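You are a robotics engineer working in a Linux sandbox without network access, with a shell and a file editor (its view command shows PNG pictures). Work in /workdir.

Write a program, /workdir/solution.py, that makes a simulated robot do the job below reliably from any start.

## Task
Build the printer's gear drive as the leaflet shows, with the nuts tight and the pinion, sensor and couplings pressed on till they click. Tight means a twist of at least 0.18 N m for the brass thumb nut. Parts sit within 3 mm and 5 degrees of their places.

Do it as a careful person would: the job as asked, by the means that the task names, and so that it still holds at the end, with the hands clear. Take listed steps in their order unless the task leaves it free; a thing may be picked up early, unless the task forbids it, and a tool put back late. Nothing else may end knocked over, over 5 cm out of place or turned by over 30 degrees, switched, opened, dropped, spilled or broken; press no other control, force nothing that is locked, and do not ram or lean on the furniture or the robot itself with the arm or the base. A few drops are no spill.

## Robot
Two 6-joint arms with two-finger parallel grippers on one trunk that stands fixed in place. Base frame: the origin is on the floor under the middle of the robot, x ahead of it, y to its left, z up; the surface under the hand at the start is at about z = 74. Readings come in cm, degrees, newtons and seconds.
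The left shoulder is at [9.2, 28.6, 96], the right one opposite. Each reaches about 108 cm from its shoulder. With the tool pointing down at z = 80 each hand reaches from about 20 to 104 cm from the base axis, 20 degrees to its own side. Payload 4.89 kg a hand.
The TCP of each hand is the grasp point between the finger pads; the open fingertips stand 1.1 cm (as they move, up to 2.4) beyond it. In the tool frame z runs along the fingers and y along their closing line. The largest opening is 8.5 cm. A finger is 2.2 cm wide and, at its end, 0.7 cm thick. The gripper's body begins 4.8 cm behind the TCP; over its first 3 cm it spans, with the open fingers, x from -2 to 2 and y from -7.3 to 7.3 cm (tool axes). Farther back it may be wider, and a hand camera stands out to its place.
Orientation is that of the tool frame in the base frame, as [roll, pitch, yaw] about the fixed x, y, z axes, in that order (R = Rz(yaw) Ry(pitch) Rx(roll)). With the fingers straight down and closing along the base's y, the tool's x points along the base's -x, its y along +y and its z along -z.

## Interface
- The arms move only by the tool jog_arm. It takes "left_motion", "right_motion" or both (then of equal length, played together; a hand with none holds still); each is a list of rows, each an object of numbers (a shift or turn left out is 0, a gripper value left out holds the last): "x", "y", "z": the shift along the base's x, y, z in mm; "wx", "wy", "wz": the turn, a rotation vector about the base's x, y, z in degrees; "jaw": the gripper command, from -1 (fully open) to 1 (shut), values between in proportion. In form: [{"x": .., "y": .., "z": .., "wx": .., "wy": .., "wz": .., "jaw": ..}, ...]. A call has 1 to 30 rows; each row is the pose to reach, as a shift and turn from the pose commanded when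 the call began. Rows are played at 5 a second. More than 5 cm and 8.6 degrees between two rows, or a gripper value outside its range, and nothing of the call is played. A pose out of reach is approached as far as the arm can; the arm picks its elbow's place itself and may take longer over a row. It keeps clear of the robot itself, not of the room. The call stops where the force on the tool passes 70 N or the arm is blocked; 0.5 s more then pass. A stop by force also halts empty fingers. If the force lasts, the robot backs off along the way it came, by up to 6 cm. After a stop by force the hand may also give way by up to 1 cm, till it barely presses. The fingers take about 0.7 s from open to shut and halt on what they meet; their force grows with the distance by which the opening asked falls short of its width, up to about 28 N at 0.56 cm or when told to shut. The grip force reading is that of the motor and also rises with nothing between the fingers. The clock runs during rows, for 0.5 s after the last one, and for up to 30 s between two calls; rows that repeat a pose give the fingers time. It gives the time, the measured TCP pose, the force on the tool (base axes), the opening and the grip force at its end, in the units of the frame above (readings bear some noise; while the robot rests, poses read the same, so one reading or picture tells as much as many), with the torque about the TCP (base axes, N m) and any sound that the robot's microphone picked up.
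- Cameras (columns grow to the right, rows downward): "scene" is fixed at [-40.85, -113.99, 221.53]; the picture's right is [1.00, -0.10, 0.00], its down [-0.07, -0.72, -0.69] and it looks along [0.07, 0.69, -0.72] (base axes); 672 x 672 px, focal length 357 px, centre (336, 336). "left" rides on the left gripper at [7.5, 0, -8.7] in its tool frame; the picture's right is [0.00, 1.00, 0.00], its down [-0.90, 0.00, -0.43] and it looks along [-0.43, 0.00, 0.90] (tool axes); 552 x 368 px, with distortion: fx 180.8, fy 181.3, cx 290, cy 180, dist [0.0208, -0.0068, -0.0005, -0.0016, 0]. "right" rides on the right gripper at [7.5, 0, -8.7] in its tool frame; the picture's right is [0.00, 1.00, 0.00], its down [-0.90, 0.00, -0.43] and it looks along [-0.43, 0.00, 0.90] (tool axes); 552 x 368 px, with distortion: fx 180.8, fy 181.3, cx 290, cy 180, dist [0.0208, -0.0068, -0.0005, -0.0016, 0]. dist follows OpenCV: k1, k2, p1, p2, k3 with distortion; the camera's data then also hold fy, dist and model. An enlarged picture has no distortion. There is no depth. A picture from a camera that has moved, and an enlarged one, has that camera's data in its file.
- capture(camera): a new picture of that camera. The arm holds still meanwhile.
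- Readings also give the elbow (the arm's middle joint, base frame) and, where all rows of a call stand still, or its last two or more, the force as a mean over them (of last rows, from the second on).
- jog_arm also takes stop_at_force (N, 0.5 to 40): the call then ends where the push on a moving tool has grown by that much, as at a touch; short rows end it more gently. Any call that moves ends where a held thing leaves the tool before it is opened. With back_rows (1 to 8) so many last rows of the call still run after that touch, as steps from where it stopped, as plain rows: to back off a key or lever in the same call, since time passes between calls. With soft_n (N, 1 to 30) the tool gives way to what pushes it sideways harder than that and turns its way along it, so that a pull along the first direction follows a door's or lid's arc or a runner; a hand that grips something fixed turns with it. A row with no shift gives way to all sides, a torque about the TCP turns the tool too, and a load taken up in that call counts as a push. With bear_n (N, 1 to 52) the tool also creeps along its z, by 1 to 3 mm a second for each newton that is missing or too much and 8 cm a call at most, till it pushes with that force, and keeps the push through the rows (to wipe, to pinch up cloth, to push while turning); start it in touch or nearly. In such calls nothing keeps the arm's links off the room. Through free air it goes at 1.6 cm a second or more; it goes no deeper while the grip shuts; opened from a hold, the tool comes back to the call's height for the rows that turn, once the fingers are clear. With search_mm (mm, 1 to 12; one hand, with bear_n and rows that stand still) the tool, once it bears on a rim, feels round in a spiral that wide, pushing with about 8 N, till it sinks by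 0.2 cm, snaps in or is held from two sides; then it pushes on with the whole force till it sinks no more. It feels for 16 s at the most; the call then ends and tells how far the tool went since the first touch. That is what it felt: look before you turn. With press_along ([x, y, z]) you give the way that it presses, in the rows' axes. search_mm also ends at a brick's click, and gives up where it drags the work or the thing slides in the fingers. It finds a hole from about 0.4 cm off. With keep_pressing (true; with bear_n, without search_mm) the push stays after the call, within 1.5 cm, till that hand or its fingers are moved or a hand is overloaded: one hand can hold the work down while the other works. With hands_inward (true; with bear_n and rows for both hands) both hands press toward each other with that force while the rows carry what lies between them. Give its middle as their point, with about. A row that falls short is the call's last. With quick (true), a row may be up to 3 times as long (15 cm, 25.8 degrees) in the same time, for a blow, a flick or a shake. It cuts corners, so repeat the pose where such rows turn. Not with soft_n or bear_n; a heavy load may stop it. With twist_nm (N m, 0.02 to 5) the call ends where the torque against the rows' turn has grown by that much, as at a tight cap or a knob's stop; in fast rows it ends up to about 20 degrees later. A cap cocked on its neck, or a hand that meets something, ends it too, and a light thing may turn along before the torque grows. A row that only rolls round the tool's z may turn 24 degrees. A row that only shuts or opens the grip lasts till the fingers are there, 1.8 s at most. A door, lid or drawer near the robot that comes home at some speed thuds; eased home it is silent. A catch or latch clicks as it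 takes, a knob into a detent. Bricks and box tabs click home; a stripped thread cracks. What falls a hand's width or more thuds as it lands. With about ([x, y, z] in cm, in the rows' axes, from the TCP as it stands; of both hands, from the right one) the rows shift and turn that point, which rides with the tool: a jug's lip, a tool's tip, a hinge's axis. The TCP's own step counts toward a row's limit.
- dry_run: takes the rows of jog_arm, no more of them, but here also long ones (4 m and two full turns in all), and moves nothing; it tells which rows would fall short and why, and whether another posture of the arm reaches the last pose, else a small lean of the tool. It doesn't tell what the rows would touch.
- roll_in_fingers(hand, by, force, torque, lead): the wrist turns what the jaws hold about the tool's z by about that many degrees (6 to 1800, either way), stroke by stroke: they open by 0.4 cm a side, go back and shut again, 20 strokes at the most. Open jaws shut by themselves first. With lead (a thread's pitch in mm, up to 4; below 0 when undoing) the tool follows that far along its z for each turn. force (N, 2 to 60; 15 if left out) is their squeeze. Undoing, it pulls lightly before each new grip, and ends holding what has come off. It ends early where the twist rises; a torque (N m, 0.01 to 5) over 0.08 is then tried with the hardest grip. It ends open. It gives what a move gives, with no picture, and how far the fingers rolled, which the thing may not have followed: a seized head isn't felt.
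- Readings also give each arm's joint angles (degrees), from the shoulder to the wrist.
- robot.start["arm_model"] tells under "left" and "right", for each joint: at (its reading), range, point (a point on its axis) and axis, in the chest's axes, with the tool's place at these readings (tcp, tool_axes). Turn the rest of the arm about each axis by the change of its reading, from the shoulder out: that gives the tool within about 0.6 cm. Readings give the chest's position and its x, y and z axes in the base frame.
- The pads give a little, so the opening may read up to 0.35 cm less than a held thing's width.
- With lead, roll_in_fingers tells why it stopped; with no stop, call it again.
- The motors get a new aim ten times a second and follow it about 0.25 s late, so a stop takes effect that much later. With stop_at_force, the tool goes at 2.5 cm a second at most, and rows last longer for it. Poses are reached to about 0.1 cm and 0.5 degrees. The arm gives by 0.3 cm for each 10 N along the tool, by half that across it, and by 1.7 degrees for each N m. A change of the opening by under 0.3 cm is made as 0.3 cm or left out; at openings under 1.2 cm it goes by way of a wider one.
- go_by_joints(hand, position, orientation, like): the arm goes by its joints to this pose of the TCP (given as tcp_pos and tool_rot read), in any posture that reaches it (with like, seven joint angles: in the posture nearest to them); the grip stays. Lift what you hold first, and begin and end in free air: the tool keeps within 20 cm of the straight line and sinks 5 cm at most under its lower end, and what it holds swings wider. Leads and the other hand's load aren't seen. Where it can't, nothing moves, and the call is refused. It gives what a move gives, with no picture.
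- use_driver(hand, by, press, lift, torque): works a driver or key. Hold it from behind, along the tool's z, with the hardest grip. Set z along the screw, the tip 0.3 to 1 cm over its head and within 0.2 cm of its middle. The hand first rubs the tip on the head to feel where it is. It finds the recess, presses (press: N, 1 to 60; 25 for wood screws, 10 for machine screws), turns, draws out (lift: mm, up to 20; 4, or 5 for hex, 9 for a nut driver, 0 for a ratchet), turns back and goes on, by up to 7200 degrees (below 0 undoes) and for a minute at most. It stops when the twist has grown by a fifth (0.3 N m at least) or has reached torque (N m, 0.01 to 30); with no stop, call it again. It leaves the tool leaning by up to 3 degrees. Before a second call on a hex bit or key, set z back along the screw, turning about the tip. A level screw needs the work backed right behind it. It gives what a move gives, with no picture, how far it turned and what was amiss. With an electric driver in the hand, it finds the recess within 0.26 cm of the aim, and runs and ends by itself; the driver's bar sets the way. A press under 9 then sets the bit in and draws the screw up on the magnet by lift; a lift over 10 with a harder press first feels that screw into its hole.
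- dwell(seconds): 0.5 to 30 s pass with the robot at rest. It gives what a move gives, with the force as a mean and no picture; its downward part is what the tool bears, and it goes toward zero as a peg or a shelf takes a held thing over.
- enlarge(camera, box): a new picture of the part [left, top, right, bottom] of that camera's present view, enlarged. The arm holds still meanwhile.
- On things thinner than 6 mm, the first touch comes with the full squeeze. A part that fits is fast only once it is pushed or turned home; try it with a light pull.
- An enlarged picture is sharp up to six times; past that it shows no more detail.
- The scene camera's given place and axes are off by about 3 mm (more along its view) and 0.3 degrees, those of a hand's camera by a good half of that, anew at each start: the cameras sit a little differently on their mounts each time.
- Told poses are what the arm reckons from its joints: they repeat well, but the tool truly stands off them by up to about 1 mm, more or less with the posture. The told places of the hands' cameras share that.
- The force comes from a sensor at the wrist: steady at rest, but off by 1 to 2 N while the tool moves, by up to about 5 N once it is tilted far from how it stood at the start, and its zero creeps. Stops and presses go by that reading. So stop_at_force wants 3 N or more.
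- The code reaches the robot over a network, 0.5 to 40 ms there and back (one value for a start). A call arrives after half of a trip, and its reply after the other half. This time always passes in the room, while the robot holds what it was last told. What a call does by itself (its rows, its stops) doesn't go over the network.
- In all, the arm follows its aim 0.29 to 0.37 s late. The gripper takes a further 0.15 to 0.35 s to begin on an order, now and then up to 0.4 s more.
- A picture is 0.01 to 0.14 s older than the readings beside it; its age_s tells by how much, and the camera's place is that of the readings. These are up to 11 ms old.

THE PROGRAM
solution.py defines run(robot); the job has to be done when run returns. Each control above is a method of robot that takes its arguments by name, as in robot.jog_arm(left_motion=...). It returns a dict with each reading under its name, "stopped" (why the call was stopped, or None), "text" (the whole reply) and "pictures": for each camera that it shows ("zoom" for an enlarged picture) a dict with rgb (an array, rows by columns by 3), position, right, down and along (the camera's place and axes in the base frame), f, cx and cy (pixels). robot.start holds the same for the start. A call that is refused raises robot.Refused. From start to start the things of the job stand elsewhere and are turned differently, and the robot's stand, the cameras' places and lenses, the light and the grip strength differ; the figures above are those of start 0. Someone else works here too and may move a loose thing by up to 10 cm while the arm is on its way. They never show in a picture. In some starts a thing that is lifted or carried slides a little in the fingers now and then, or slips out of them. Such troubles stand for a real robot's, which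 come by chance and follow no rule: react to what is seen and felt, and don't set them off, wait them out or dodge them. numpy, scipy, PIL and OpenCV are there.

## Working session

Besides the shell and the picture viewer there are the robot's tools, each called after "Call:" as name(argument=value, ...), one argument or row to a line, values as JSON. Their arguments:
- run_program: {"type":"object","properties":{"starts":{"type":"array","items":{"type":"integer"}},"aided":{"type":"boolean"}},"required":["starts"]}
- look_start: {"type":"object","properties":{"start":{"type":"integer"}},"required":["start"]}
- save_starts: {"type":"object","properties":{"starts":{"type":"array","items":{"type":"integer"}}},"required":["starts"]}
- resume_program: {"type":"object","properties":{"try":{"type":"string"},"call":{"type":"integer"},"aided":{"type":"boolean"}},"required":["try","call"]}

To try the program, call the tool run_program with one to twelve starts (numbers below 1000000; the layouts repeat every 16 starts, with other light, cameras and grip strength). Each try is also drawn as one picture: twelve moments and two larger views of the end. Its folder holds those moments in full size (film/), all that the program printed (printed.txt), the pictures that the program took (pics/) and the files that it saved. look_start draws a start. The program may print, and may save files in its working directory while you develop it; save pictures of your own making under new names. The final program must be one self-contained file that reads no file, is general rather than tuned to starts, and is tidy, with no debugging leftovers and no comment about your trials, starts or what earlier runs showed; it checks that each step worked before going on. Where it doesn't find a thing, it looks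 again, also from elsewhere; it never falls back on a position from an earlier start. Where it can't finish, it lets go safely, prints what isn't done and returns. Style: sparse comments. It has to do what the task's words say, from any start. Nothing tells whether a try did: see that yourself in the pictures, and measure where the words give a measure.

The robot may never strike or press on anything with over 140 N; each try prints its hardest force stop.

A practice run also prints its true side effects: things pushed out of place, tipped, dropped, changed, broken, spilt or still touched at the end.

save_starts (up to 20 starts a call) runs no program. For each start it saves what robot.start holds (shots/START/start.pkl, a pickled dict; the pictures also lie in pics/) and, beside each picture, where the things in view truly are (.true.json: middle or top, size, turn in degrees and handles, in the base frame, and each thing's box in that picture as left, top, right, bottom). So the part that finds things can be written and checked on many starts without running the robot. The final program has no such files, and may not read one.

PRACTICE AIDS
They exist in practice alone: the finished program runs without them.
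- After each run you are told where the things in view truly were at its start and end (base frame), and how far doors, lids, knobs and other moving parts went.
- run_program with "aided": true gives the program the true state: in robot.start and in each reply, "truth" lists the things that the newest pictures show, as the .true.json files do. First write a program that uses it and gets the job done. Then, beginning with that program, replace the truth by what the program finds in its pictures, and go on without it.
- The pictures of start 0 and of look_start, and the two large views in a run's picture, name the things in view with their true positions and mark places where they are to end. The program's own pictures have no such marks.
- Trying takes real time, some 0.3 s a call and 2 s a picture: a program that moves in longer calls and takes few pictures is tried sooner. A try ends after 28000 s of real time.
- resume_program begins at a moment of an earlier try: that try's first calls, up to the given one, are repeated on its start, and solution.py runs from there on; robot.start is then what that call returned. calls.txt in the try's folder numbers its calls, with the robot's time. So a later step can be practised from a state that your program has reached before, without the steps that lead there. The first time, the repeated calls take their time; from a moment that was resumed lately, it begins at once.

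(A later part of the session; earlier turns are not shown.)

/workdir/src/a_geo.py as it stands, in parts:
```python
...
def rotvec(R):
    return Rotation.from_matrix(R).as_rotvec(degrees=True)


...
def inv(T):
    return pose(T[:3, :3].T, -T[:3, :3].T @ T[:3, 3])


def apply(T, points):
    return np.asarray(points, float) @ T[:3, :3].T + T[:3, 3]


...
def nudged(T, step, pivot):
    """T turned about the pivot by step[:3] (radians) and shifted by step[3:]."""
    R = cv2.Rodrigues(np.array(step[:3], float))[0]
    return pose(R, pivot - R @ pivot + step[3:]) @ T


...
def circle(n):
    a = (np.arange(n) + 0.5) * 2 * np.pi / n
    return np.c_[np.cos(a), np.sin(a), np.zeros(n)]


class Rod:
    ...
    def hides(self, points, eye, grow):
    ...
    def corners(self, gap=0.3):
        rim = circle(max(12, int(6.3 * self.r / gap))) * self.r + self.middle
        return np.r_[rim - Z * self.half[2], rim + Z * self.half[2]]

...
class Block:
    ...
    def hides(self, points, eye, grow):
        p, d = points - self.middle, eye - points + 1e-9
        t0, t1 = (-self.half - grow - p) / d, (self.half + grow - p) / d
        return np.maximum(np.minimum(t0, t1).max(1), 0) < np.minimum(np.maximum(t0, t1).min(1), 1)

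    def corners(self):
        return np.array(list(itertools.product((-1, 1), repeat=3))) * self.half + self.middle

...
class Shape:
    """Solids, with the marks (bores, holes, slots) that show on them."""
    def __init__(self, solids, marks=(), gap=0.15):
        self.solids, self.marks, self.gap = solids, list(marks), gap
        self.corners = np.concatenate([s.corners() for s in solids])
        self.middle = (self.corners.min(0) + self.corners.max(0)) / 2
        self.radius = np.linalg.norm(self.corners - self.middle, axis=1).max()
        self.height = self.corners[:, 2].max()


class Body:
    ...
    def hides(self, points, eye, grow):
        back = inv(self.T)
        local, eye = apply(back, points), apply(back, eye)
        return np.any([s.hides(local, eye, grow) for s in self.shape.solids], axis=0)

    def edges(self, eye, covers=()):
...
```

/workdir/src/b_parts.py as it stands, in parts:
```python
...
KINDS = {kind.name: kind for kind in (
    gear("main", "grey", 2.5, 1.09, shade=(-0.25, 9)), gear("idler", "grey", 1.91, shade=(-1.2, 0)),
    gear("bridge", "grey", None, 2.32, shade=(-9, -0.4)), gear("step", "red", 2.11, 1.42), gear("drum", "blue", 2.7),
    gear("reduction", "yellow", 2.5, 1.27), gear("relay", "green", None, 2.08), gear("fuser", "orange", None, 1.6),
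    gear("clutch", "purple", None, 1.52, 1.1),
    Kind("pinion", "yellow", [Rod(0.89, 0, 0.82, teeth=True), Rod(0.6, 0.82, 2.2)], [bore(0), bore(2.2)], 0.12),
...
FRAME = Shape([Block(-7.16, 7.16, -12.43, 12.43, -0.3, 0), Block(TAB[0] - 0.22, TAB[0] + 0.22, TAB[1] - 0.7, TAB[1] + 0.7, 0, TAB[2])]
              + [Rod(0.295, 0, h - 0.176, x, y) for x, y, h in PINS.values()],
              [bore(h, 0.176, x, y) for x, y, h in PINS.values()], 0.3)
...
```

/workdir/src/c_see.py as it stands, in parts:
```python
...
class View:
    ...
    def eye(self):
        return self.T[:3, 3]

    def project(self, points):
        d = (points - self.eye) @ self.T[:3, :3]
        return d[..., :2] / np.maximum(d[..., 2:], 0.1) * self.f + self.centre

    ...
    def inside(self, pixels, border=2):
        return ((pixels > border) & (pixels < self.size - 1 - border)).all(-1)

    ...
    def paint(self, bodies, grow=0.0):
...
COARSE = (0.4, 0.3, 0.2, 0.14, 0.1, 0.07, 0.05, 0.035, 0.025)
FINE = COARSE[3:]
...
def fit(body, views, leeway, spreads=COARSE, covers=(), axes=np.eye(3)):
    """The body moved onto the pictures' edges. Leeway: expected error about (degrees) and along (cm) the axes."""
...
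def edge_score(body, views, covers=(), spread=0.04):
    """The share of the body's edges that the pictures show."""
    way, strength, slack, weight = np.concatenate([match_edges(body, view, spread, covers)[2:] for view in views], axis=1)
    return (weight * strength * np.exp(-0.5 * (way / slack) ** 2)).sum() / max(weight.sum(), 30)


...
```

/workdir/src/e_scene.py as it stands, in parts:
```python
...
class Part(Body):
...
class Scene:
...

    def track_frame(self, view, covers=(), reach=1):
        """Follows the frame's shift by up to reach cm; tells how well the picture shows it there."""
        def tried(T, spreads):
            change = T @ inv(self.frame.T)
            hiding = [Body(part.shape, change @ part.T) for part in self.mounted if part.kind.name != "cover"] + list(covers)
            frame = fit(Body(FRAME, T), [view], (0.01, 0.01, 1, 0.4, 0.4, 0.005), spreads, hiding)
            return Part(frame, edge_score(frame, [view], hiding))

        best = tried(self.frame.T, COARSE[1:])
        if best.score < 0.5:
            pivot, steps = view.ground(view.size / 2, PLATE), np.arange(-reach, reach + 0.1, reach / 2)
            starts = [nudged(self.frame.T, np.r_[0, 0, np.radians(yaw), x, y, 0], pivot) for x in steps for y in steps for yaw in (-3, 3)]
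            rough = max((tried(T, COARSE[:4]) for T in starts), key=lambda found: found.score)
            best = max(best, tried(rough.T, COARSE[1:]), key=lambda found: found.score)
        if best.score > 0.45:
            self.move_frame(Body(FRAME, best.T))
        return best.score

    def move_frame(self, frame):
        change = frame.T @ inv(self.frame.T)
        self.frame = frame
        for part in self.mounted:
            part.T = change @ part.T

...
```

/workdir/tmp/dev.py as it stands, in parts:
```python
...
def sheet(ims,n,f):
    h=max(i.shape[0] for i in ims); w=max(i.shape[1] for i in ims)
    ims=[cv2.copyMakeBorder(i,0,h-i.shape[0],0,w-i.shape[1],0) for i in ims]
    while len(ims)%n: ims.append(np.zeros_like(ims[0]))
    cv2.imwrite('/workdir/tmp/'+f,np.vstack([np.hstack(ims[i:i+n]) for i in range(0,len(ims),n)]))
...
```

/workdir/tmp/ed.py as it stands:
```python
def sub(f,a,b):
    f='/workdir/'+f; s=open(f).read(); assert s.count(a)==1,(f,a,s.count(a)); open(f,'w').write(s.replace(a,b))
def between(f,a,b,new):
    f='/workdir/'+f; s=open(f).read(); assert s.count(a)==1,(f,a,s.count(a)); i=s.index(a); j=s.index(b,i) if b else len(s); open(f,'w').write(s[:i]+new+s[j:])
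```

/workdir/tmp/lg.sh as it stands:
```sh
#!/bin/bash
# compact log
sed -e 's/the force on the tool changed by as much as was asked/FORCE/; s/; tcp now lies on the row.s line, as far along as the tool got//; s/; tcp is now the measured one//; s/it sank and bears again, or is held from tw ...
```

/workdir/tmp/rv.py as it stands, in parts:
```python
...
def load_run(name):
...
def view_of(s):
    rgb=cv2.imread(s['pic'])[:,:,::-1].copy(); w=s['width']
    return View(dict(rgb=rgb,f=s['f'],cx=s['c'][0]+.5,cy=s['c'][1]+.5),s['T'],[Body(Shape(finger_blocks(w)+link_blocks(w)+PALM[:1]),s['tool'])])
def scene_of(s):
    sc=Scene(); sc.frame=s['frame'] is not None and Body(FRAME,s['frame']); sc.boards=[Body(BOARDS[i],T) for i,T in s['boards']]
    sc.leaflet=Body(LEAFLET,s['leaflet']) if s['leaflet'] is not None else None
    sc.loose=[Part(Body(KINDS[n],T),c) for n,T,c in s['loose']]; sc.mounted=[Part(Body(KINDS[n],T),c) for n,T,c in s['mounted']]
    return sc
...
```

```bash
cd /workdir && tmp/lg.sh 014_start12 | sed -n '/== nut left/,$p' | grep -v "plan\|examine\|stop_at_force.: 6\| load " | cut -c1-330 | head -70
```

```text
[381 768s] == nut left stud
[391 786s] frame [87.06, -1.35] -0.18 sc 0.48
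[393 796s] right SEARCH [86.59, 9.07, 83.7] F [0.7, 1.1, 0.0] Tz 0.02 w 2.6 went [-0.02, -0.01, -0.01] | SANK
[395 798s] right {} [86.64, 9.07, 83.62] F [-0.1, -0.2, -0.2] Tz 0.0 w 3.61 right hand out of reach, approached as far as the arm can: row 2 (row 2: joint 3 at its end (1 is at the shoulder); short by 0.4 cm and 9.0 degrees)
[396 859s] roll_in_fingers right {'hand': 'right', 'by': 1800, 'force': 20, 'torque': 0.27, 'lead': 1.0} [86.74, 9.21, 83.91] F [0.1, -0.3, -0.8] Tz -0.01 w 3.92 fingers rolled: 248.0 | strokes: 9
[397 860s] right {} [86.67, 9.13, 83.96] F [-0.1, 0.0, -0.6] Tz -0.01 w 3.92 right hand out of reach, approached as far as the arm can: row 1 (row 1: joint 3 at its end (1 is at the shoulder); short by 0.2 cm and 4.0 degrees)
[398 911s] roll_in_fingers right {'hand': 'right', 'by': 1800, 'force': 20, 'torque': 0.27, 'lead': 1.0} [86.5, 9.19, 84.04] F [4.3, 3.3, -1.0] Tz 0.03 w 2.52 fingers rolled: 214.0 | strokes: 8 | stopped: the arm has no room for the strokes
[399 912s] right {} [86.43, 9.18, 84.04] F [4.7, 5.2, -0.4] Tz 0.03 w 2.52 right hand out of reach, approached as far as the arm can: row 3 (row 3: joint 3 at its end (1 is at the shoulder); short by 0.2 cm and 8.0 degrees)
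[400 946s] roll_in_fingers right {'hand': 'right', 'by': 1800, 'force': 20, 'torque': 0.27, 'lead': 1.0} [86.27, 9.06, 84.56] F [0.3, -0.3, -0.5] Tz 0.0 w 0.0 fingers rolled: 80.0 | strokes: 4 | stopped: the grip shut on nothing
[401 947s] right {} [86.22, 8.97, 84.53] F [0.2, 0.3, -0.2] Tz 0.0 w 0.0 right hand out of reach, approached as far as the arm can: row 3 (row 3: joint 3 at its end (1 is at the shoulder); short by 0.3 cm and 8.0 degrees)
[402 949s] roll_in_fingers right {'hand': 'right', 'by': 1800, 'force': 20, 'torque': 0.27, 'lead': 1.0} [86.22, 8.97, 84.53] F [-0.1, 0.4, -0.4] Tz -0.01 w 0.0 fingers rolled: 0.0 | strokes: 0 | stopped: the jaws are shut, and hold nothing
[403 950s] right {} [86.07, 8.91, 84.54] F [0.2, -0.3, -0.1] Tz 0.01 w 0.0 right hand out of reach, approached as far as the arm can: row 2 (row 2: joint 3 at its end (1 is at the shoulder); short by 0.3 cm and 8.0 degrees)
[404 952s] roll_in_fingers right {'hand': 'right', 'by': 1800, 'force': 20, 'torque': 0.27, 'lead': 1.0} [86.07, 8.91, 84.54] F [-0.1, 0.0, -0.1] Tz 0.0 w 0.0 fingers rolled: 0.0 | strokes: 0 | stopped: the jaws are shut, and hold nothing
[405 953s] right {} [86.0, 8.78, 84.53] F [1.6, -0.7, 2.0] Tz 0.01 w 0.0 right hand out of reach, approached as far as the arm can: row 2 (row 2: joint 3 at its end (1 is at the shoulder); short by 0.3 cm and 8.0 degrees)
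[406 956s] roll_in_fingers right {'hand': 'right', 'by': 1800, 'force': 20, 'torque': 0.27, 'lead': 1.0} [85.99, 8.77, 84.54] F [0.4, -0.4, -0.3] Tz 0.01 w 0.0 fingers rolled: 0.0 | strokes: 0 | stopped: the jaws are shut, and hold nothing
[407 957s] right {} [85.81, 8.72, 86.73] F [0.3, -0.3, -0.9] Tz 0.0 w 0.0 right hand out of reach, approached as far as the arm can: row 2 (row 2: joint 3 at its end (1 is at the shoulder); short by 0.8 cm and 0.0 degrees)
[408 957s] frame [86.95, -1.16] -0.2 sc 0.70
[408 957s] !! verify it isn't seen in its place
[418 976s] frame [86.98, -1.19] -0.28 sc 0.47
[420 997s] right SEARCH [86.66, 9.3, 85.0] F [-0.8, -1.6, 4.5] Tz -0.01 w 2.52 went [0.04, 0.04, -0.01]
[422 998s] frame [86.99, -1.19] -0.31 sc 0.46
[424 1020s] right SEARCH [86.65, 9.25, 84.98] F [0.5, 0.3, 4.7] Tz 0.0 w 2.52 went [0.04, 0.09, -0.01]
[426 1021s] frame [87.0, -1.17] -0.32 sc 0.47
[428 1042s] right SEARCH [86.63, 9.32, 85.0] F [0.3, -1.3, 4.4] Tz 0.0 w 2.52 went [0.01, 0.07, -0.01]
[429 1043s] !! lower_on it didn't go on
[434 1051s] right {'stop_at_force': 3} [65.45, -0.14, 76.93] F [0.3, 0.2, -0.7] Tz 0.02 w 2.52 FORCE
[436 1054s] released [-21.04, 1.09, -3.05] tilt 0
[446 1072s] frame [86.99, -1.2] -0.32 sc 0.45
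[448 1094s] right SEARCH [86.38, 9.15, 85.05] F [0.4, -3.2, 4.4] Tz -0.01 w 2.55 went [-0.01, 0.0, -0.01]
[450 1095s] frame [87.03, -1.19] -0.29 sc 0.47
[452 1116s] right SEARCH [86.35, 9.2, 85.06] F [-0.4, -3.0, 4.5] Tz 0.01 w 2.55 went [0.01, 0.03, -0.01]
[454 1117s] frame [87.03, -1.19] -0.29 sc 0.40
[456 1138s] right SEARCH [86.28, 9.04, 85.01] F [-0.1, -3.2, 5.0] Tz 0.0 w 2.55 went [-0.03, -0.04, 0.0]
[457 1139s] !! lower_on it didn't go on
[462 1147s] right {'stop_at_force': 3} [57.18, 4.64, 76.96] F [0.1, 0.0, -0.7] Tz 0.03 w 2.55 FORCE
[464 1150s] released [-29.03, 6.06, -3.05] tilt 0
[475 1172s] frame [86.97, -1.11] -0.18 sc 0.86
[477 1191s] left SEARCH [86.88, 9.46, 84.82] F [-2.0, -0.1, 6.2] Tz -0.04 w 2.52 went [-0.05, -0.01, -0.05]
[479 1192s] frame [86.96, -1.1] -0.1 sc 0.89
[481 1210s] left SEARCH [86.77, 9.49, 84.8] F [1.2, -1.0, 5.4] Tz -0.04 w 2.52 went [-0.08, -0.01, -0.01]
[483 1212s] frame [86.98, -1.09] -0.06 sc 0.87
[485 1230s] left SEARCH [86.82, 9.51, 84.79] F [-3.0, 0.4, 6.8] Tz -0.02 w 2.52 went [-0.06, 0.01, -0.01]
[486 1231s] !! lower_on it didn't go on
[491 1239s] left {'stop_at_force': 3} [57.81, 5.04, 76.74] F [-0.4, 0.2, 0.7] Tz -0.01 w 2.52 
[493 1242s] released [-29.01, 6.04, -3.12] tilt 0
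[493 1242s] !! mount the nut couldn't be fitted
[493 1242s] == nut back stud
[504 1264s] frame [86.95, -1.19] -0.06 sc 0.59
[506 1271s] right SEARCH [91.15, -11.39, 83.56] F [-0.2, 0.1, 0.2] Tz 0.02 w 2.52 went [-0.02, -0.01, -0.01] | SANK
[509 1340s] roll_in_fingers right {'hand': 'right', 'by': 1800, 'force': 20, 'torque': 0.27, 'lead': 1.0} [91.19, -11.41, 83.2] F [0.5, -0.4, 0.1] Tz 0.02 w 3.84 fingers rolled: 1050.0 | strokes: 7
[511 1411s] roll_in_fingers right {'hand': 'right', 'by': 1800, 'force': 20, 'torque': 0.27, 'lead': 1.0} [91.18, -11.38, 82.99] F [0.1, -0.4, -0.6] Tz 0.02 w 3.84 fingers rolled: 1050.0 | strokes: 7
[513 1432s] roll_in_fingers right {'hand': 'right', 'by': 1800, 'force': 20, 'torque': 0.27, 'lead': 1.0} [91.2, -11.35, 82.99] F [0.3, -0.6, 0.0] Tz 0.0 w 3.84 fingers rolled: 79.0 | strokes: 3 | stopped: the twist at the wrist rose to the torque asked for
[515 1434s] frame [86.94, -1.12] -0.23 sc 0.70
[515 1434s] verified 0.76 [-0.0, -0.0, 0.04]
[515 1434s] == nut front stud
[524 1449s] right {} [81.68, -10.84, 86.41] F [0.0, -0.2, 0.0] Tz 0.01 w 0.0 heard: thud | the held thing left the tool
[524 1449s] !! travel it slipped out of the fingers
[536 1468s] frame [86.94, -1.2] -0.28 sc 0.82
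[538 1488s] right SEARCH [82.2, -11.42, 83.39] F [4.4, -1.0, 7.4] Tz 0.0 w 2.6 went [-0.12, -0.08, -0.07]
[541 1557s] roll_in_fingers right {'hand': 'right', 'by': 1800, 'force': 20, 'torque': 0.27, 'lead': 1.0} [82.25, -11.41, 82.73] F [0.1, -0.4, -0.7] Tz 0.01 w 3.84 fingers rolled: 1050.0 | strokes: 7
[543 1628s] roll_in_fingers right {'hand': 'right', 'by': 1800, 'force': 20, 'torque': 0.27, 'lead': 1.0} [82.27, -11.39, 82.57] F [0.6, 0.1, -0.4] Tz 0.01 w 3.84 fingers rolled: 1050.0 | strokes: 7
[545 1679s] roll_in_fingers right {'hand': 'right', 'by': 1800, 'force': 20, 'torque': 0.27, 'lead': 1.0} [82.18, -11.39, 82.5] F [-0.3, -0.1, -0.3] Tz 0.0 w 3.81 fingers rolled: 250.0 | strokes: 7 | stopped: the twist at the wrist rose to the torque asked for
[547 1681s] frame [86.8, -1.22] -0.53 sc 0.69
[547 1681s] verified 0.76 [-0.0, -0.0, -0.07]
[547 1681s] == coupling fuser
[557 1698s] frame [86.8, -1.22] -0.53 sc 0.33
[557 1698s] !! lower_on it can't be brought to its place as it is held
[562 1709s] right {'stop_at_force': 3} [65.47, -0.19, 77.0] F [0.4, -0.1, -0.2] Tz 0.04 w 1.76 FORCE
[564 1712s] released [-20.75, 1.07, -3.02] tilt 0
[574 1729s] frame [86.8, -1.22] -0.53 sc 0.32
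```

```bash
cd /workdir && for r in 013_start0 013_start1 013_start5 013_start8 014_start0 014_start1 014_start12 014_start2 014_start8; do echo $r; tmp/lg.sh $r | grep  "== sensor\|== pinion\|== coupling\|bear_n\|SEARCH" | awk '/==/{p=1} p' | awk '/==/{printf "%s%s:", (NR>1?"\n":""), $4; last=""} /SEARCH/{s=$0; sub(/.*SEARCH \[[^,]*, [^,]*, /,"",s); sub(/\].*/,"",s); last=" S" s} /bear_n/{s=$0; sub(/.*\} \[[^,]*, [^,]*, /,"",s); sub(/ Tz.* w [0-9.]*/,"",s); printf "%s %s;", last, s; last=""} END{print ""}' | cut -c1-330; done
```

```text
013_start0
sensor:
013_start1
sensor: S80.4 80.38] F [-6.5, -2.2, 12.2] ; 80.37] F [-6.6, -3.0, 16.3] ; 80.29] F [-11.9, -4.4, 24.2] heard: snap; 80.29] F [-14.2, -5.5, 32.2] ; S80.31 80.3] F [-3.1, -1.2, 12.3] ; 80.3] F [-4.7, -1.8, 18.9] ; 80.27] F [-6.6, -2.2, 23.9] ; 80.26] F [-9.4, -3.8, 32.9] ; S80.6 80.59] F [-2.8, -1.2, 11.1] ; 80.59] F [-4.7, -1.8, 
013_start5
sensor: S80.39 80.37] F [-2.1, -0.4, 11.4] ; 80.29] F [-5.0, -1.4, 17.3] heard: snap; 80.28] F [-6.1, -2.3, 23.5] ; 80.27] F [-9.2, -3.6, 31.3] ; S80.64 80.61] F [-3.1, -0.9, 12.3] ; 80.6] F [-4.6, -1.4, 16.8] ; 80.56] F [-6.4, -3.3, 23.9] heard: snap; 80.55] F [-9.1, -4.7, 32.1] ; S80.48 80.48] F [-4.8, -0.9, 13.3] ; 80.47] F [
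013_start8
sensor: S80.52 80.49] F [-1.9, -0.2, 12.2] ; 80.39] F [-4.3, -0.4, 16.7] heard: snap; 80.39] F [-5.7, 0.7, 24.2] ; 80.38] F [-8.5, -0.3, 32.0] ; S80.62 80.59] F [-1.6, -1.8, 12.2] ; 80.57] F [-4.9, -3.1, 20.9] heard: snap; 80.47] F [-5.6, -2.3, 24.6] ; 80.45] F [-8.3, -3.5, 33.0] ; S80.52 80.49] F [-2.0, -1.0, 11.7] ; 80.41] F [
014_start0
sensor: S80.34 80.31] F [-2.4, 1.8, 14.8] ; 80.21] F [-2.7, 2.3, 18.2] heard: snap;
pinion: S80.6 80.57] F [-4.2, 1.9, 13.6] ; 80.36] F [-5.5, 1.9, 17.1] heard: snap;
coupling: S83.54 83.45] F [-0.9, 2.0, 13.1] ; 82.98] F [-1.8, 2.4, 13.5] heard: snap;
coupling: S83.56 83.48] F [-2.6, -1.6, 13.4] ; 82.99] F [-3.6, -1.8, 14.2] heard: snap;
014_start1
sensor: S80.29 80.26] F [-4.1, -1.5, 14.4] ; 80.25] F [-6.0, -2.1, 19.3] ; 80.16] F [-7.0, -2.7, 24.6] heard: snap;
pinion: S80.48 80.45] F [-4.1, -1.7, 14.0] ; 80.31] F [-4.5, -1.8, 17.9] heard: snap;
coupling: S83.23 83.18] F [-1.8, -1.2, 14.6] ; 83.17] F [-2.9, -1.7, 18.2] ; 82.85] F [-3.5, -2.5, 23.0] ; 82.47] F [-2.9, -3.9, 32.4] ; 82.46] F [-4.8, -4.7, 40.6] ; 82.46] F [3.2, -0.8, 3.5] ; S83.28 82.72] F [-1.6, 2.0, 13.1] ; 82.72] F [-2.6, 2.3, 20.0] ; 82.48] F [0.1, 1.3, 22.7] ; 82.47] F [-2.5, 2.6, 33.2] ; 82.47] F [-3.
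coupling: S82.9 82.89] F [-1.5, -0.2, 13.3] ; 82.55] F [-4.6, -0.7, 15.8] ; 82.52] F [-5.5, -1.5, 24.3] ; 82.52] F [-8.1, -2.5, 32.2] ; 82.51] F [-9.8, -2.8, 39.0] ; 82.52] F [0.5, 0.6, 2.5] ; S83.36 83.31] F [-2.4, -0.2, 13.4] ; 83.31] F [-3.7, -0.7, 18.5] ; 83.05] F [-4.5, -1.3, 22.7] ; 82.5] F [-2.1, 0.4, 29.2] ; 82.48] F [-4
014_start12
sensor: S80.51 80.46] F [-3.5, -1.9, 13.7] ; 80.38] F [-4.2, -2.2, 17.9] heard: snap;
pinion: S80.62 80.59] F [-2.9, -0.9, 13.9] ; 80.44] F [-5.1, -1.4, 17.4] heard: snap;
coupling: S83.53 83.41] F [-2.7, -2.5, 13.3] ; 82.96] F [-5.3, -4.5, 17.4] heard: snap;
coupling: S83.08 83.05] F [-2.7, -1.4, 14.0] ; 83.05] F [-4.7, -2.4, 18.9] ; 82.7] F [-2.6, -1.5, 22.0] ; 82.68] F [-5.5, -2.3, 32.7] ; 82.67] F [-7.4, -3.0, 40.9] ; 82.69] F [1.6, 0.4, 4.2] ;
014_start2
sensor: S80.36 80.26] F [-3.0, -1.8, 13.6] ; 80.2] F [-4.4, -2.7, 19.2] heard: snap;
pinion: S80.65 80.61] F [-3.7, -2.5, 15.1] ; 80.48] F [-4.8, -3.0, 18.4] heard: snap;
coupling: S83.68 83.57] F [-3.3, -2.3, 13.1] ; 83.06] F [-5.4, -3.1, 17.2] heard: snap;
coupling: S83.53 83.43] F [-2.8, -1.4, 14.3] ; 82.97] F [-2.3, -0.9, 14.2] heard: snap;
014_start8
sensor: S80.37 80.34] F [-2.6, -1.5, 13.7] ; 80.19] F [-4.7, -1.9, 19.1] heard: snap;
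pinion: S80.55 80.49] F [-1.8, -0.6, 13.1] ; 80.36] F [-4.0, -2.0, 17.8] heard: snap;
coupling: S83.21 83.02] F [-4.8, -0.9, 13.6] ; 82.61] F [-6.2, -2.1, 17.4] heard: snap;
coupling: S83.4 83.23] F [-3.0, -0.6, 13.7] ; 82.79] F [-5.3, -1.0, 18.4] heard: snap;
```

```bash
cd /workdir/tmp && python3 rv.py 014_start1 408 420 430 459 -r; python3 -c "
from rv import *
s=load_run('014_start1'); print(cv2.imread(s[0]['pic']).shape, cv2.imread(s[30]['pic']).shape)"
```

```text
(372, 552, 3) (372, 552, 3)
```

View /workdir/tmp/m0.png

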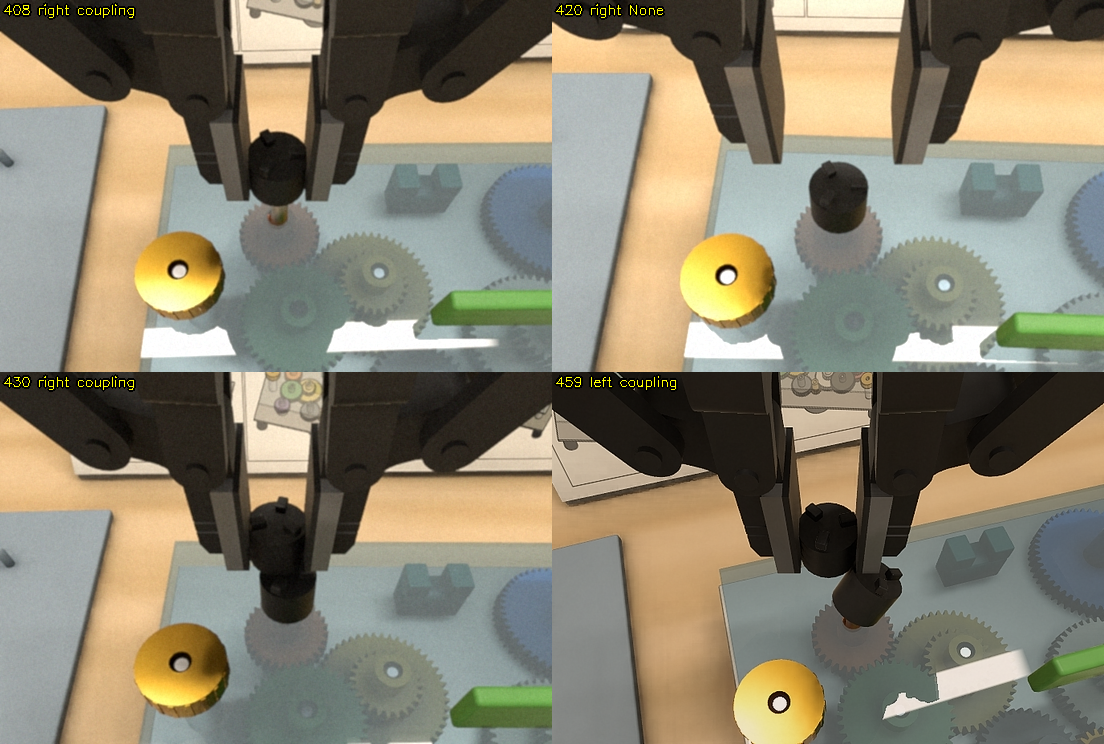

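```bash
cd /workdir && cp -r src tmp/src_014 && cat > tmp/p1.py <<'EOF'
from ed import *
sub('src/a_geo.py','''        self.corners = np.concatenate([s.corners() for s in solids])
''','''        self.corners = np.concatenate([s.corners() for s in solids] or [edges[:, :3] for edges in marks])
''')
sub('src/a_geo.py','''        return np.any([s.hides(local, eye, grow) for s in self.shape.solids], axis=0)
''','''        return sum((s.hides(local, eye, grow) for s in self.shape.solids), np.zeros(len(points))) > 0
''')
between('src/e_scene.py','    def track_frame(','    def move_frame','''    def sketch(self, view, covers):
        """The edges of the frame and of the parts on it that show in a view, as one body. The cover is clear."""
        opaque = [self.frame] + [Body(part.kind.coloured, part.T) for part in self.mounted]
        edges = np.concatenate([np.c_[body.edges(view.eye, opaque[:i] + opaque[i + 1:] + list(covers))]
                                for i, body in enumerate([self.frame] + self.mounted)])
        edges = edges[view.inside(view.project(edges[:, :3]), -20)]
        return Body(Shape([], [edges[::1 + len(edges) // 1200]]), np.eye(4)) if len(edges) else None

    def track_frame(self, view, covers=()):
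        """Follows a small shift of the frame; tells whether the picture shows it."""
        def tried(T, spreads):
            moved = fit(Body(drawn.shape, T), [view], (0.01, 0.01, 1, 0.4, 0.4, 0.005), spreads)
            return Part(moved, edge_score(moved, [view]))

        drawn = self.sketch(view, covers)
        if not drawn:
            return 0
        best = max(tried(drawn.T, COARSE[1:]), tried(drawn.T, FINE), key=lambda found: found.score)
        if best.score < 0.5:
            starts = [nudged(drawn.T, np.r_[0, 0, np.radians(yaw), way], drawn.middle)
                      for way in np.r_[circle(6) * 0.6, circle(12) * 1.2] for yaw in (-3, 3)]
            other = tried(max((tried(T, COARSE[:4]) for T in starts), key=lambda found: found.score).T, COARSE[1:])
            best = other if other.score > best.score + 0.08 else best
        if best.score > 0.35:
            self.move_frame(Body(FRAME, best.T @ self.frame.T))
        return best.score

''')
EOF
cd tmp && python3 p1.py && cat > t16.py <<'EOF'
"""tracking replay over a whole run: sequential, using own estimates"""
from rv import *
import time
for r in sys.argv[1:]:
    st=load_run(r); T=None; out=[]
    for s in st:
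        if s['frame'] is None or s['n']<45: continue
        sc=scene_of(s)
        if np.linalg.norm(apply(inv(sc.frame.T),s['point'])/[7,12,99],np.inf)>1 or s['point'][2]<76.4: continue
        if T is not None: sc.move_frame(Body(FRAME,T))
        v=view_of(s); t=time.time(); T0=sc.frame.T
        q=sc.track_frame(v,[Body(KINDS[s['load']].coloured,s['tool']@s['rel'])] if s['load'] else [])
        T=sc.frame.T; p=apply(inv(T0),s['point']); d=apply(T,p)-s['point']
        out.append(f"{s['n']}{s['side'][0]}{'*' if s['load'] else ''} m{len(sc.mounted)} {q:.2f} d{np.linalg.norm(d):.2f} y{rotvec(T[:3,:3])[2]:.1f} {time.time()-t:.1f}s")
    print(r,' | '.join(out))
EOF
python3 t16.py 014_start1 014_start12
```

```text
014_start1 63r* m0 0.70 d0.06 y0.0 0.1s | 71r m0 0.65 d0.02 y-0.0 0.0s | 110r* m1 0.74 d0.09 y0.0 0.1s | 117r m1 0.70 d0.02 y0.1 0.1s | 128l* m2 0.77 d0.03 y-0.1 0.1s | 133l m2 0.79 d0.01 y-0.1 0.1s | 143l* m3 0.78 d0.02 y-0.0 0.1s | 148l m3 0.76 d0.02 y0.0 0.1s | 159r* m4 0.66 d0.03 y-0.1 0.1s | 164r m4 0.65 d0.01 y-0.1 0.1s | 175l* m5 0.70 d0.05 y-0.0 0.1s | 193r* m5 0.71 d0.05 y-0.2 0.1s | 198r m5 0.68 d0.04 y-0.2 0.1s | 209l* m6 0.74 d0.04 y0.0 0.1s | 214l m6 0.72 d0.04 y0.0 0.1s | 224l* m7 0.78 d0.01 y0.0 0.1s | 229l m7 0.73 d0.01 y0.1 0.1s | 239l* m8 0.80 d0.02 y0.2 0.1s | 244l m8 0.75 d0.02 y0.1 0.1s | 254l* m9 0.74 d0.05 y0.1 0.1s | 259l m9 0.69 d0.01 y0.0 0.1s | 269l* m10 0.80 d0.03 y0.1 0.1s | 274l m10 0.74 d0.01 y0.0 0.1s | 285r* m11 0.74 d0.03 y-0.2 0.1s | 290r m11 0.75 d0.04 y-0.0 0.1s | 300r* m12 0.70 d0.02 y0.0 0.1s | 305r m12 0.70 d0.09 y-0.2 0.1s | 315r* m13 0.78 d0.05 y-0.2 0.1s | 320r m13 0.73 d0.03 y-0.2 0.1s | 330r* m14 0.57 d0.08 y-0.3 0.1s | 335r m14 0.57 d0.03 y-0.2 0.1s | 345r* m15 0.47 d0.06 y-0.5 0.9s | 356r m15 0.54 d0.28 y0.2 0.1s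 | 366r* m16 0.47 d0.10 y0.5 0.9s | 377r m16 0.54 d0.31 y-0.3 0.1s | 387r* m17 0.62 d0.05 y-0.6 0.1s | 398r m17 0.55 d0.27 y-1.3 0.1s | 408r* m18 0.53 d0.07 y-1.4 0.1s | 420r m18 0.51 d0.02 y-1.6 0.2s | 430r* m18 0.50 d0.03 y-1.5 0.9s | 434r* m18 0.50 d0.03 y-1.5 0.9s | 438r* m18 0.50 d0.02 y-1.5 0.9s | 459l* m18 0.52 d0.05 y-1.5 0.1s | 463l* m18 0.52 d0.02 y-1.4 0.3s | 467l* m18 0.56 d0.02 y-1.4 0.1s | 493l* m18 0.57 d0.02 y-1.4 0.1s | 520r* m18 0.52 d0.01 y-1.3 0.1s | 546r* m18 0.51 d0.02 y-1.2 0.1s | 558r m18 0.51 d0.00 y-1.3 0.1s | 560r m18 0.62 d0.07 y-1.3 0.2s | 596r m18 0.63 d0.00 y-1.4 0.1s
014_start12 49r* m0 0.63 d0.03 y-0.0 0.0s | 66r* m0 0.69 d0.04 y-0.2 0.0s | 83r* m0 0.67 d0.04 y-0.1 0.0s | 100r* m0 0.66 d0.01 y-0.1 0.0s | 107r m0 0.64 d0.02 y-0.1 0.0s | 146r* m1 0.73 d0.07 y0.0 0.1s | 153r m1 0.69 d0.02 y0.1 0.1s | 164l* m2 0.66 d0.05 y-0.1 0.1s | 169l m2 0.64 d0.01 y-0.1 0.1s | 179l* m3 0.71 d0.04 y0.1 0.1s | 184l m3 0.71 d0.02 y0.2 0.1s | 195r* m4 0.66 d0.05 y-0.0 0.1s | 200r m4 0.64 d0.03 y-0.0 0.1s | 211l* m5 0.65 d0.09 y0.1 0.1s | 216l m5 0.68 d0.03 y0.1 0.1s | 237l* m6 0.72 d0.05 y0.1 0.1s | 242l m6 0.72 d0.02 y0.2 0.1s | 252l* m7 0.76 d0.01 y0.2 0.1s | 257l m7 0.71 d0.04 y0.1 0.1s | 267l* m8 0.82 d0.04 y0.1 0.1s | 272l m8 0.78 d0.01 y0.1 0.1s | 282l* m9 0.74 d0.03 y0.2 0.1s | 287l m9 0.68 d0.00 y0.1 0.1s | 297l* m10 0.79 d0.01 y0.2 0.1s | 302l m10 0.74 d0.04 y0.1 0.1s | 313r* m11 0.73 d0.08 y-0.2 0.1s | 318r m11 0.73 d0.02 y-0.1 0.1s | 328r* m12 0.69 d0.07 y0.1 0.1s | 332r* m12 0.70 d0.01 y0.1 0.1s | 337r m12 0.68 d0.01 y-0.0 0.1s | 361r* m13 0.81 d0.01 y0.0 0.1s | 366r m13 0.74 d0.02 y0.1 0.1s | 376r* m14 0.55 d0.01 y0.1 0.1s | 381r m14 0.57 d0.03 y0.1 0.1s | 391r* m15 0.46 d0.05 y-0.1 0.9s | 408r m15 0.55 d0.20 y-0.0 0.1s | 418r* m15 0.47 d0.03 y-0.2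 0.8s | 422r* m15 0.46 d0.01 y-0.3 0.8s | 426r* m15 0.46 d0.02 y-0.2 0.8s | 446r* m15 0.47 d0.03 y-0.3 0.9s | 450r* m15 0.46 d0.04 y-0.3 0.9s | 454r* m15 0.46 d0.03 y-0.3 0.9s | 475l* m15 0.57 d0.08 y-0.0 0.1s | 479l* m15 0.57 d0.01 y0.0 0.1s | 483l* m15 0.53 d0.02 y0.0 0.1s | 504r* m15 0.45 d0.05 y0.0 0.9s | 515r m15 0.54 d0.06 y-0.2 0.1s | 536r* m16 0.59 d0.04 y-0.3 0.1s | 547r m16 0.59 d0.19 y-0.6 0.1s | 557r* m17 0.45 d0.07 y-1.0 0.9s | 574r* m17 0.44 d0.04 y-1.0 0.9s | 581r m17 0.43 d0.00 y-1.0 1.0s | 591r* m18 0.53 d0.06 y-0.8 0.1s | 603r m18 0.53 d0.01 y-0.7 0.1s
```

```bash
cd /workdir/tmp && cat > t17.py <<'EOF'
from rv import *
rs=np.random.RandomState(0)
for r in sys.argv[1:]:
    st=load_run(r); T=None; good=[]; bad=[]; k=0
    for s in st:
        if s['frame'] is None or s['n']<45: continue
        sc=scene_of(s)
        if np.linalg.norm(apply(inv(sc.frame.T),s['point'])/[7,12,99],np.inf)>1 or s['point'][2]<76.4: continue
        if T is not None: sc.move_frame(Body(FRAME,T))
        v=view_of(s); cov=[Body(KINDS[s['load']].coloured,s['tool']@s['rel'])] if s['load'] else []
        q=sc.track_frame(v,cov); T=sc.frame.T; p=apply(inv(T),s['point']); k+=1
        if k%2: continue
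        for d,lst in ((rs.uniform(.3,1.1),good),(rs.uniform(2.5,8),bad)):
            a=rs.rand()*6.28; sc.move_frame(Body(FRAME,nudged(T,np.r_[0,0,np.radians(rs.uniform(-3,3)),d*np.cos(a),d*np.sin(a),0],s['point'])))
            q2=sc.track_frame(v,cov); lst.append((len(sc.mounted),round(q2,2),round(np.linalg.norm(apply(sc.frame.T,p)-s['point']),2)))
    print(r,'misses',[g for g in good if g[2]>.08],len(good)); print('  false scores',sorted([(b[1],b[0]) for b in bad])[-8:])
EOF
python3 t17.py 014_start1 014_start12 014_start2
```

```text
014_start1 misses [(0, np.float64(0.34), np.float64(0.74)), (5, np.float64(0.57), np.float64(0.16)), (8, np.float64(0.62), np.float64(0.23)), (13, np.float64(0.64), np.float64(0.14)), (17, np.float64(0.44), np.float64(0.17)), (18, np.float64(0.41), np.float64(0.13)), (18, np.float64(0.35), np.float64(0.82))] 25
  false scores [(np.float64(0.18), 7), (np.float64(0.18), 10), (np.float64(0.19), 18), (np.float64(0.23), 12), (np.float64(0.24), 13), (np.float64(0.25), 0), (np.float64(0.29), 18), (np.float64(0.3), 8)]
014_start12 misses [(6, np.float64(0.5), np.float64(0.12)), (12, np.float64(0.5), np.float64(0.21)), (14, np.float64(0.4), np.float64(0.16)), (15, np.float64(0.34), np.float64(0.84))] 27
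  false scores [(np.float64(0.23), 12), (np.float64(0.25), 12), (np.float64(0.26), 14), (np.float64(0.27), 3), (np.float64(0.27), 13), (np.float64(0.29), 10), (np.float64(0.32), 2), (np.float64(0.36), 8)]
014_start2 misses [(0, np.float64(0.42), np.float64(0.11)), (8, np.float64(0.59), np.float64(0.25)), (9, np.float64(0.53), np.float64(0.12)), (16, np.float64(0.35), np.float64(0.79))] 20
  false scores [(np.float64(0.22), 9), (np.float64(0.23), 3), (np.float64(0.23), 12), (np.float64(0.25), 5), (np.float64(0.25), 10), (np.float64(0.26), 7), (np.float64(0.31), 13), (np.float64(0.35), 8)]
```

```bash
cd /workdir/tmp && cat > p2.py <<'EOF'
from ed import *
between('src/e_scene.py','        best = max(tried(drawn.T, COARSE[1:])','        if best.score > 0.35','''        best = max(tried(drawn.T, COARSE[1:]), tried(drawn.T, FINE), key=lambda found: found.score)
        for way in (0.9, 0.5, 0.25) * int(best.score < 0.5 or np.linalg.norm(best.middle - drawn.middle) > 0.1):
            starts = [nudged(best.T, np.r_[0, 0, 0.03 * way * (-1) ** i, way * side], best.middle) for i, side in enumerate(circle(8))]
            other = max((tried(T, COARSE[1:]) for T in starts), key=lambda found: found.score)
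            best = other if other.score > best.score + 0.01 else best
''')
sub('src/e_scene.py','if best.score > 0.35:\n            self.move','if best.score > 0.38:\n            self.move')
EOF
python3 p2.py; time python3 t17.py 014_start1 014_start12 014_start2 | sed 's/np.float64//g'
```

```text
014_start1 misses [] 25
  false scores [((0.23), 14), ((0.24), 5), ((0.24), 10), ((0.25), 18), ((0.28), 8), ((0.3), 12), ((0.3), 13), ((0.3), 18)]
014_start12 misses [(0, (0.34), (0.95)), (3, (0.32), (0.93)), (15, (0.35), (1.08))] 27
  false scores [((0.26), 14), ((0.28), 7), ((0.29), 8), ((0.33), 2), ((0.33), 12), ((0.33), 13), ((0.34), 10), ((0.35), 12)]
014_start2 misses [(6, (0.47), (0.35))] 20
  false scores [((0.25), 9), ((0.25), 17), ((0.26), 12), ((0.28), 10), ((0.29), 7), ((0.29), 13), ((0.3), 5), ((0.35), 8)]
real	2m11.295s
user	2m10.040s
sys	0m0.474s
```

```bash
cd /workdir/tmp && cat > t18.py <<'EOF'
from rv import *
ims=[]
for r in ('014_start0','014_start1','014_start12'):
    st=load_run(r)[:8]; vs=[view_of(s) for s in st]
    xs,ys=np.arange(130,25,-.3),np.arange(85,-85,-.3)
    P=np.stack(np.meshgrid(xs,ys,[74.],indexing='ij'),-1)[:,:,0]
    best=np.full(P.shape[:2],1e9); im=np.zeros(P.shape,np.uint8)
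    for v in vs:
        px=v.project(P).astype(np.float32); ok=cv2.remap((~v.paint(v.covers,.3)).astype(np.float32),px,None,1)>.9
        d=np.where(ok,np.linalg.norm(P-v.eye,axis=2),1e9); m=d<best; best[m]=d[m]; im[m]=cv2.remap(v.rgb,px,None,1)[m][:,::-1]
    for x in range(30,130,10): cv2.putText(im,str(x),(0,int((130-x)/.3)),0,.35,(0,0,255))
    for y in range(-80,81,20): cv2.putText(im,str(y),(int((85-y)/.3),345),0,.35,(0,0,255))
    ims.append(im)
sheet(ims,2,'m0.png')
EOF
python3 t18.py
```

```text
(no output)
```

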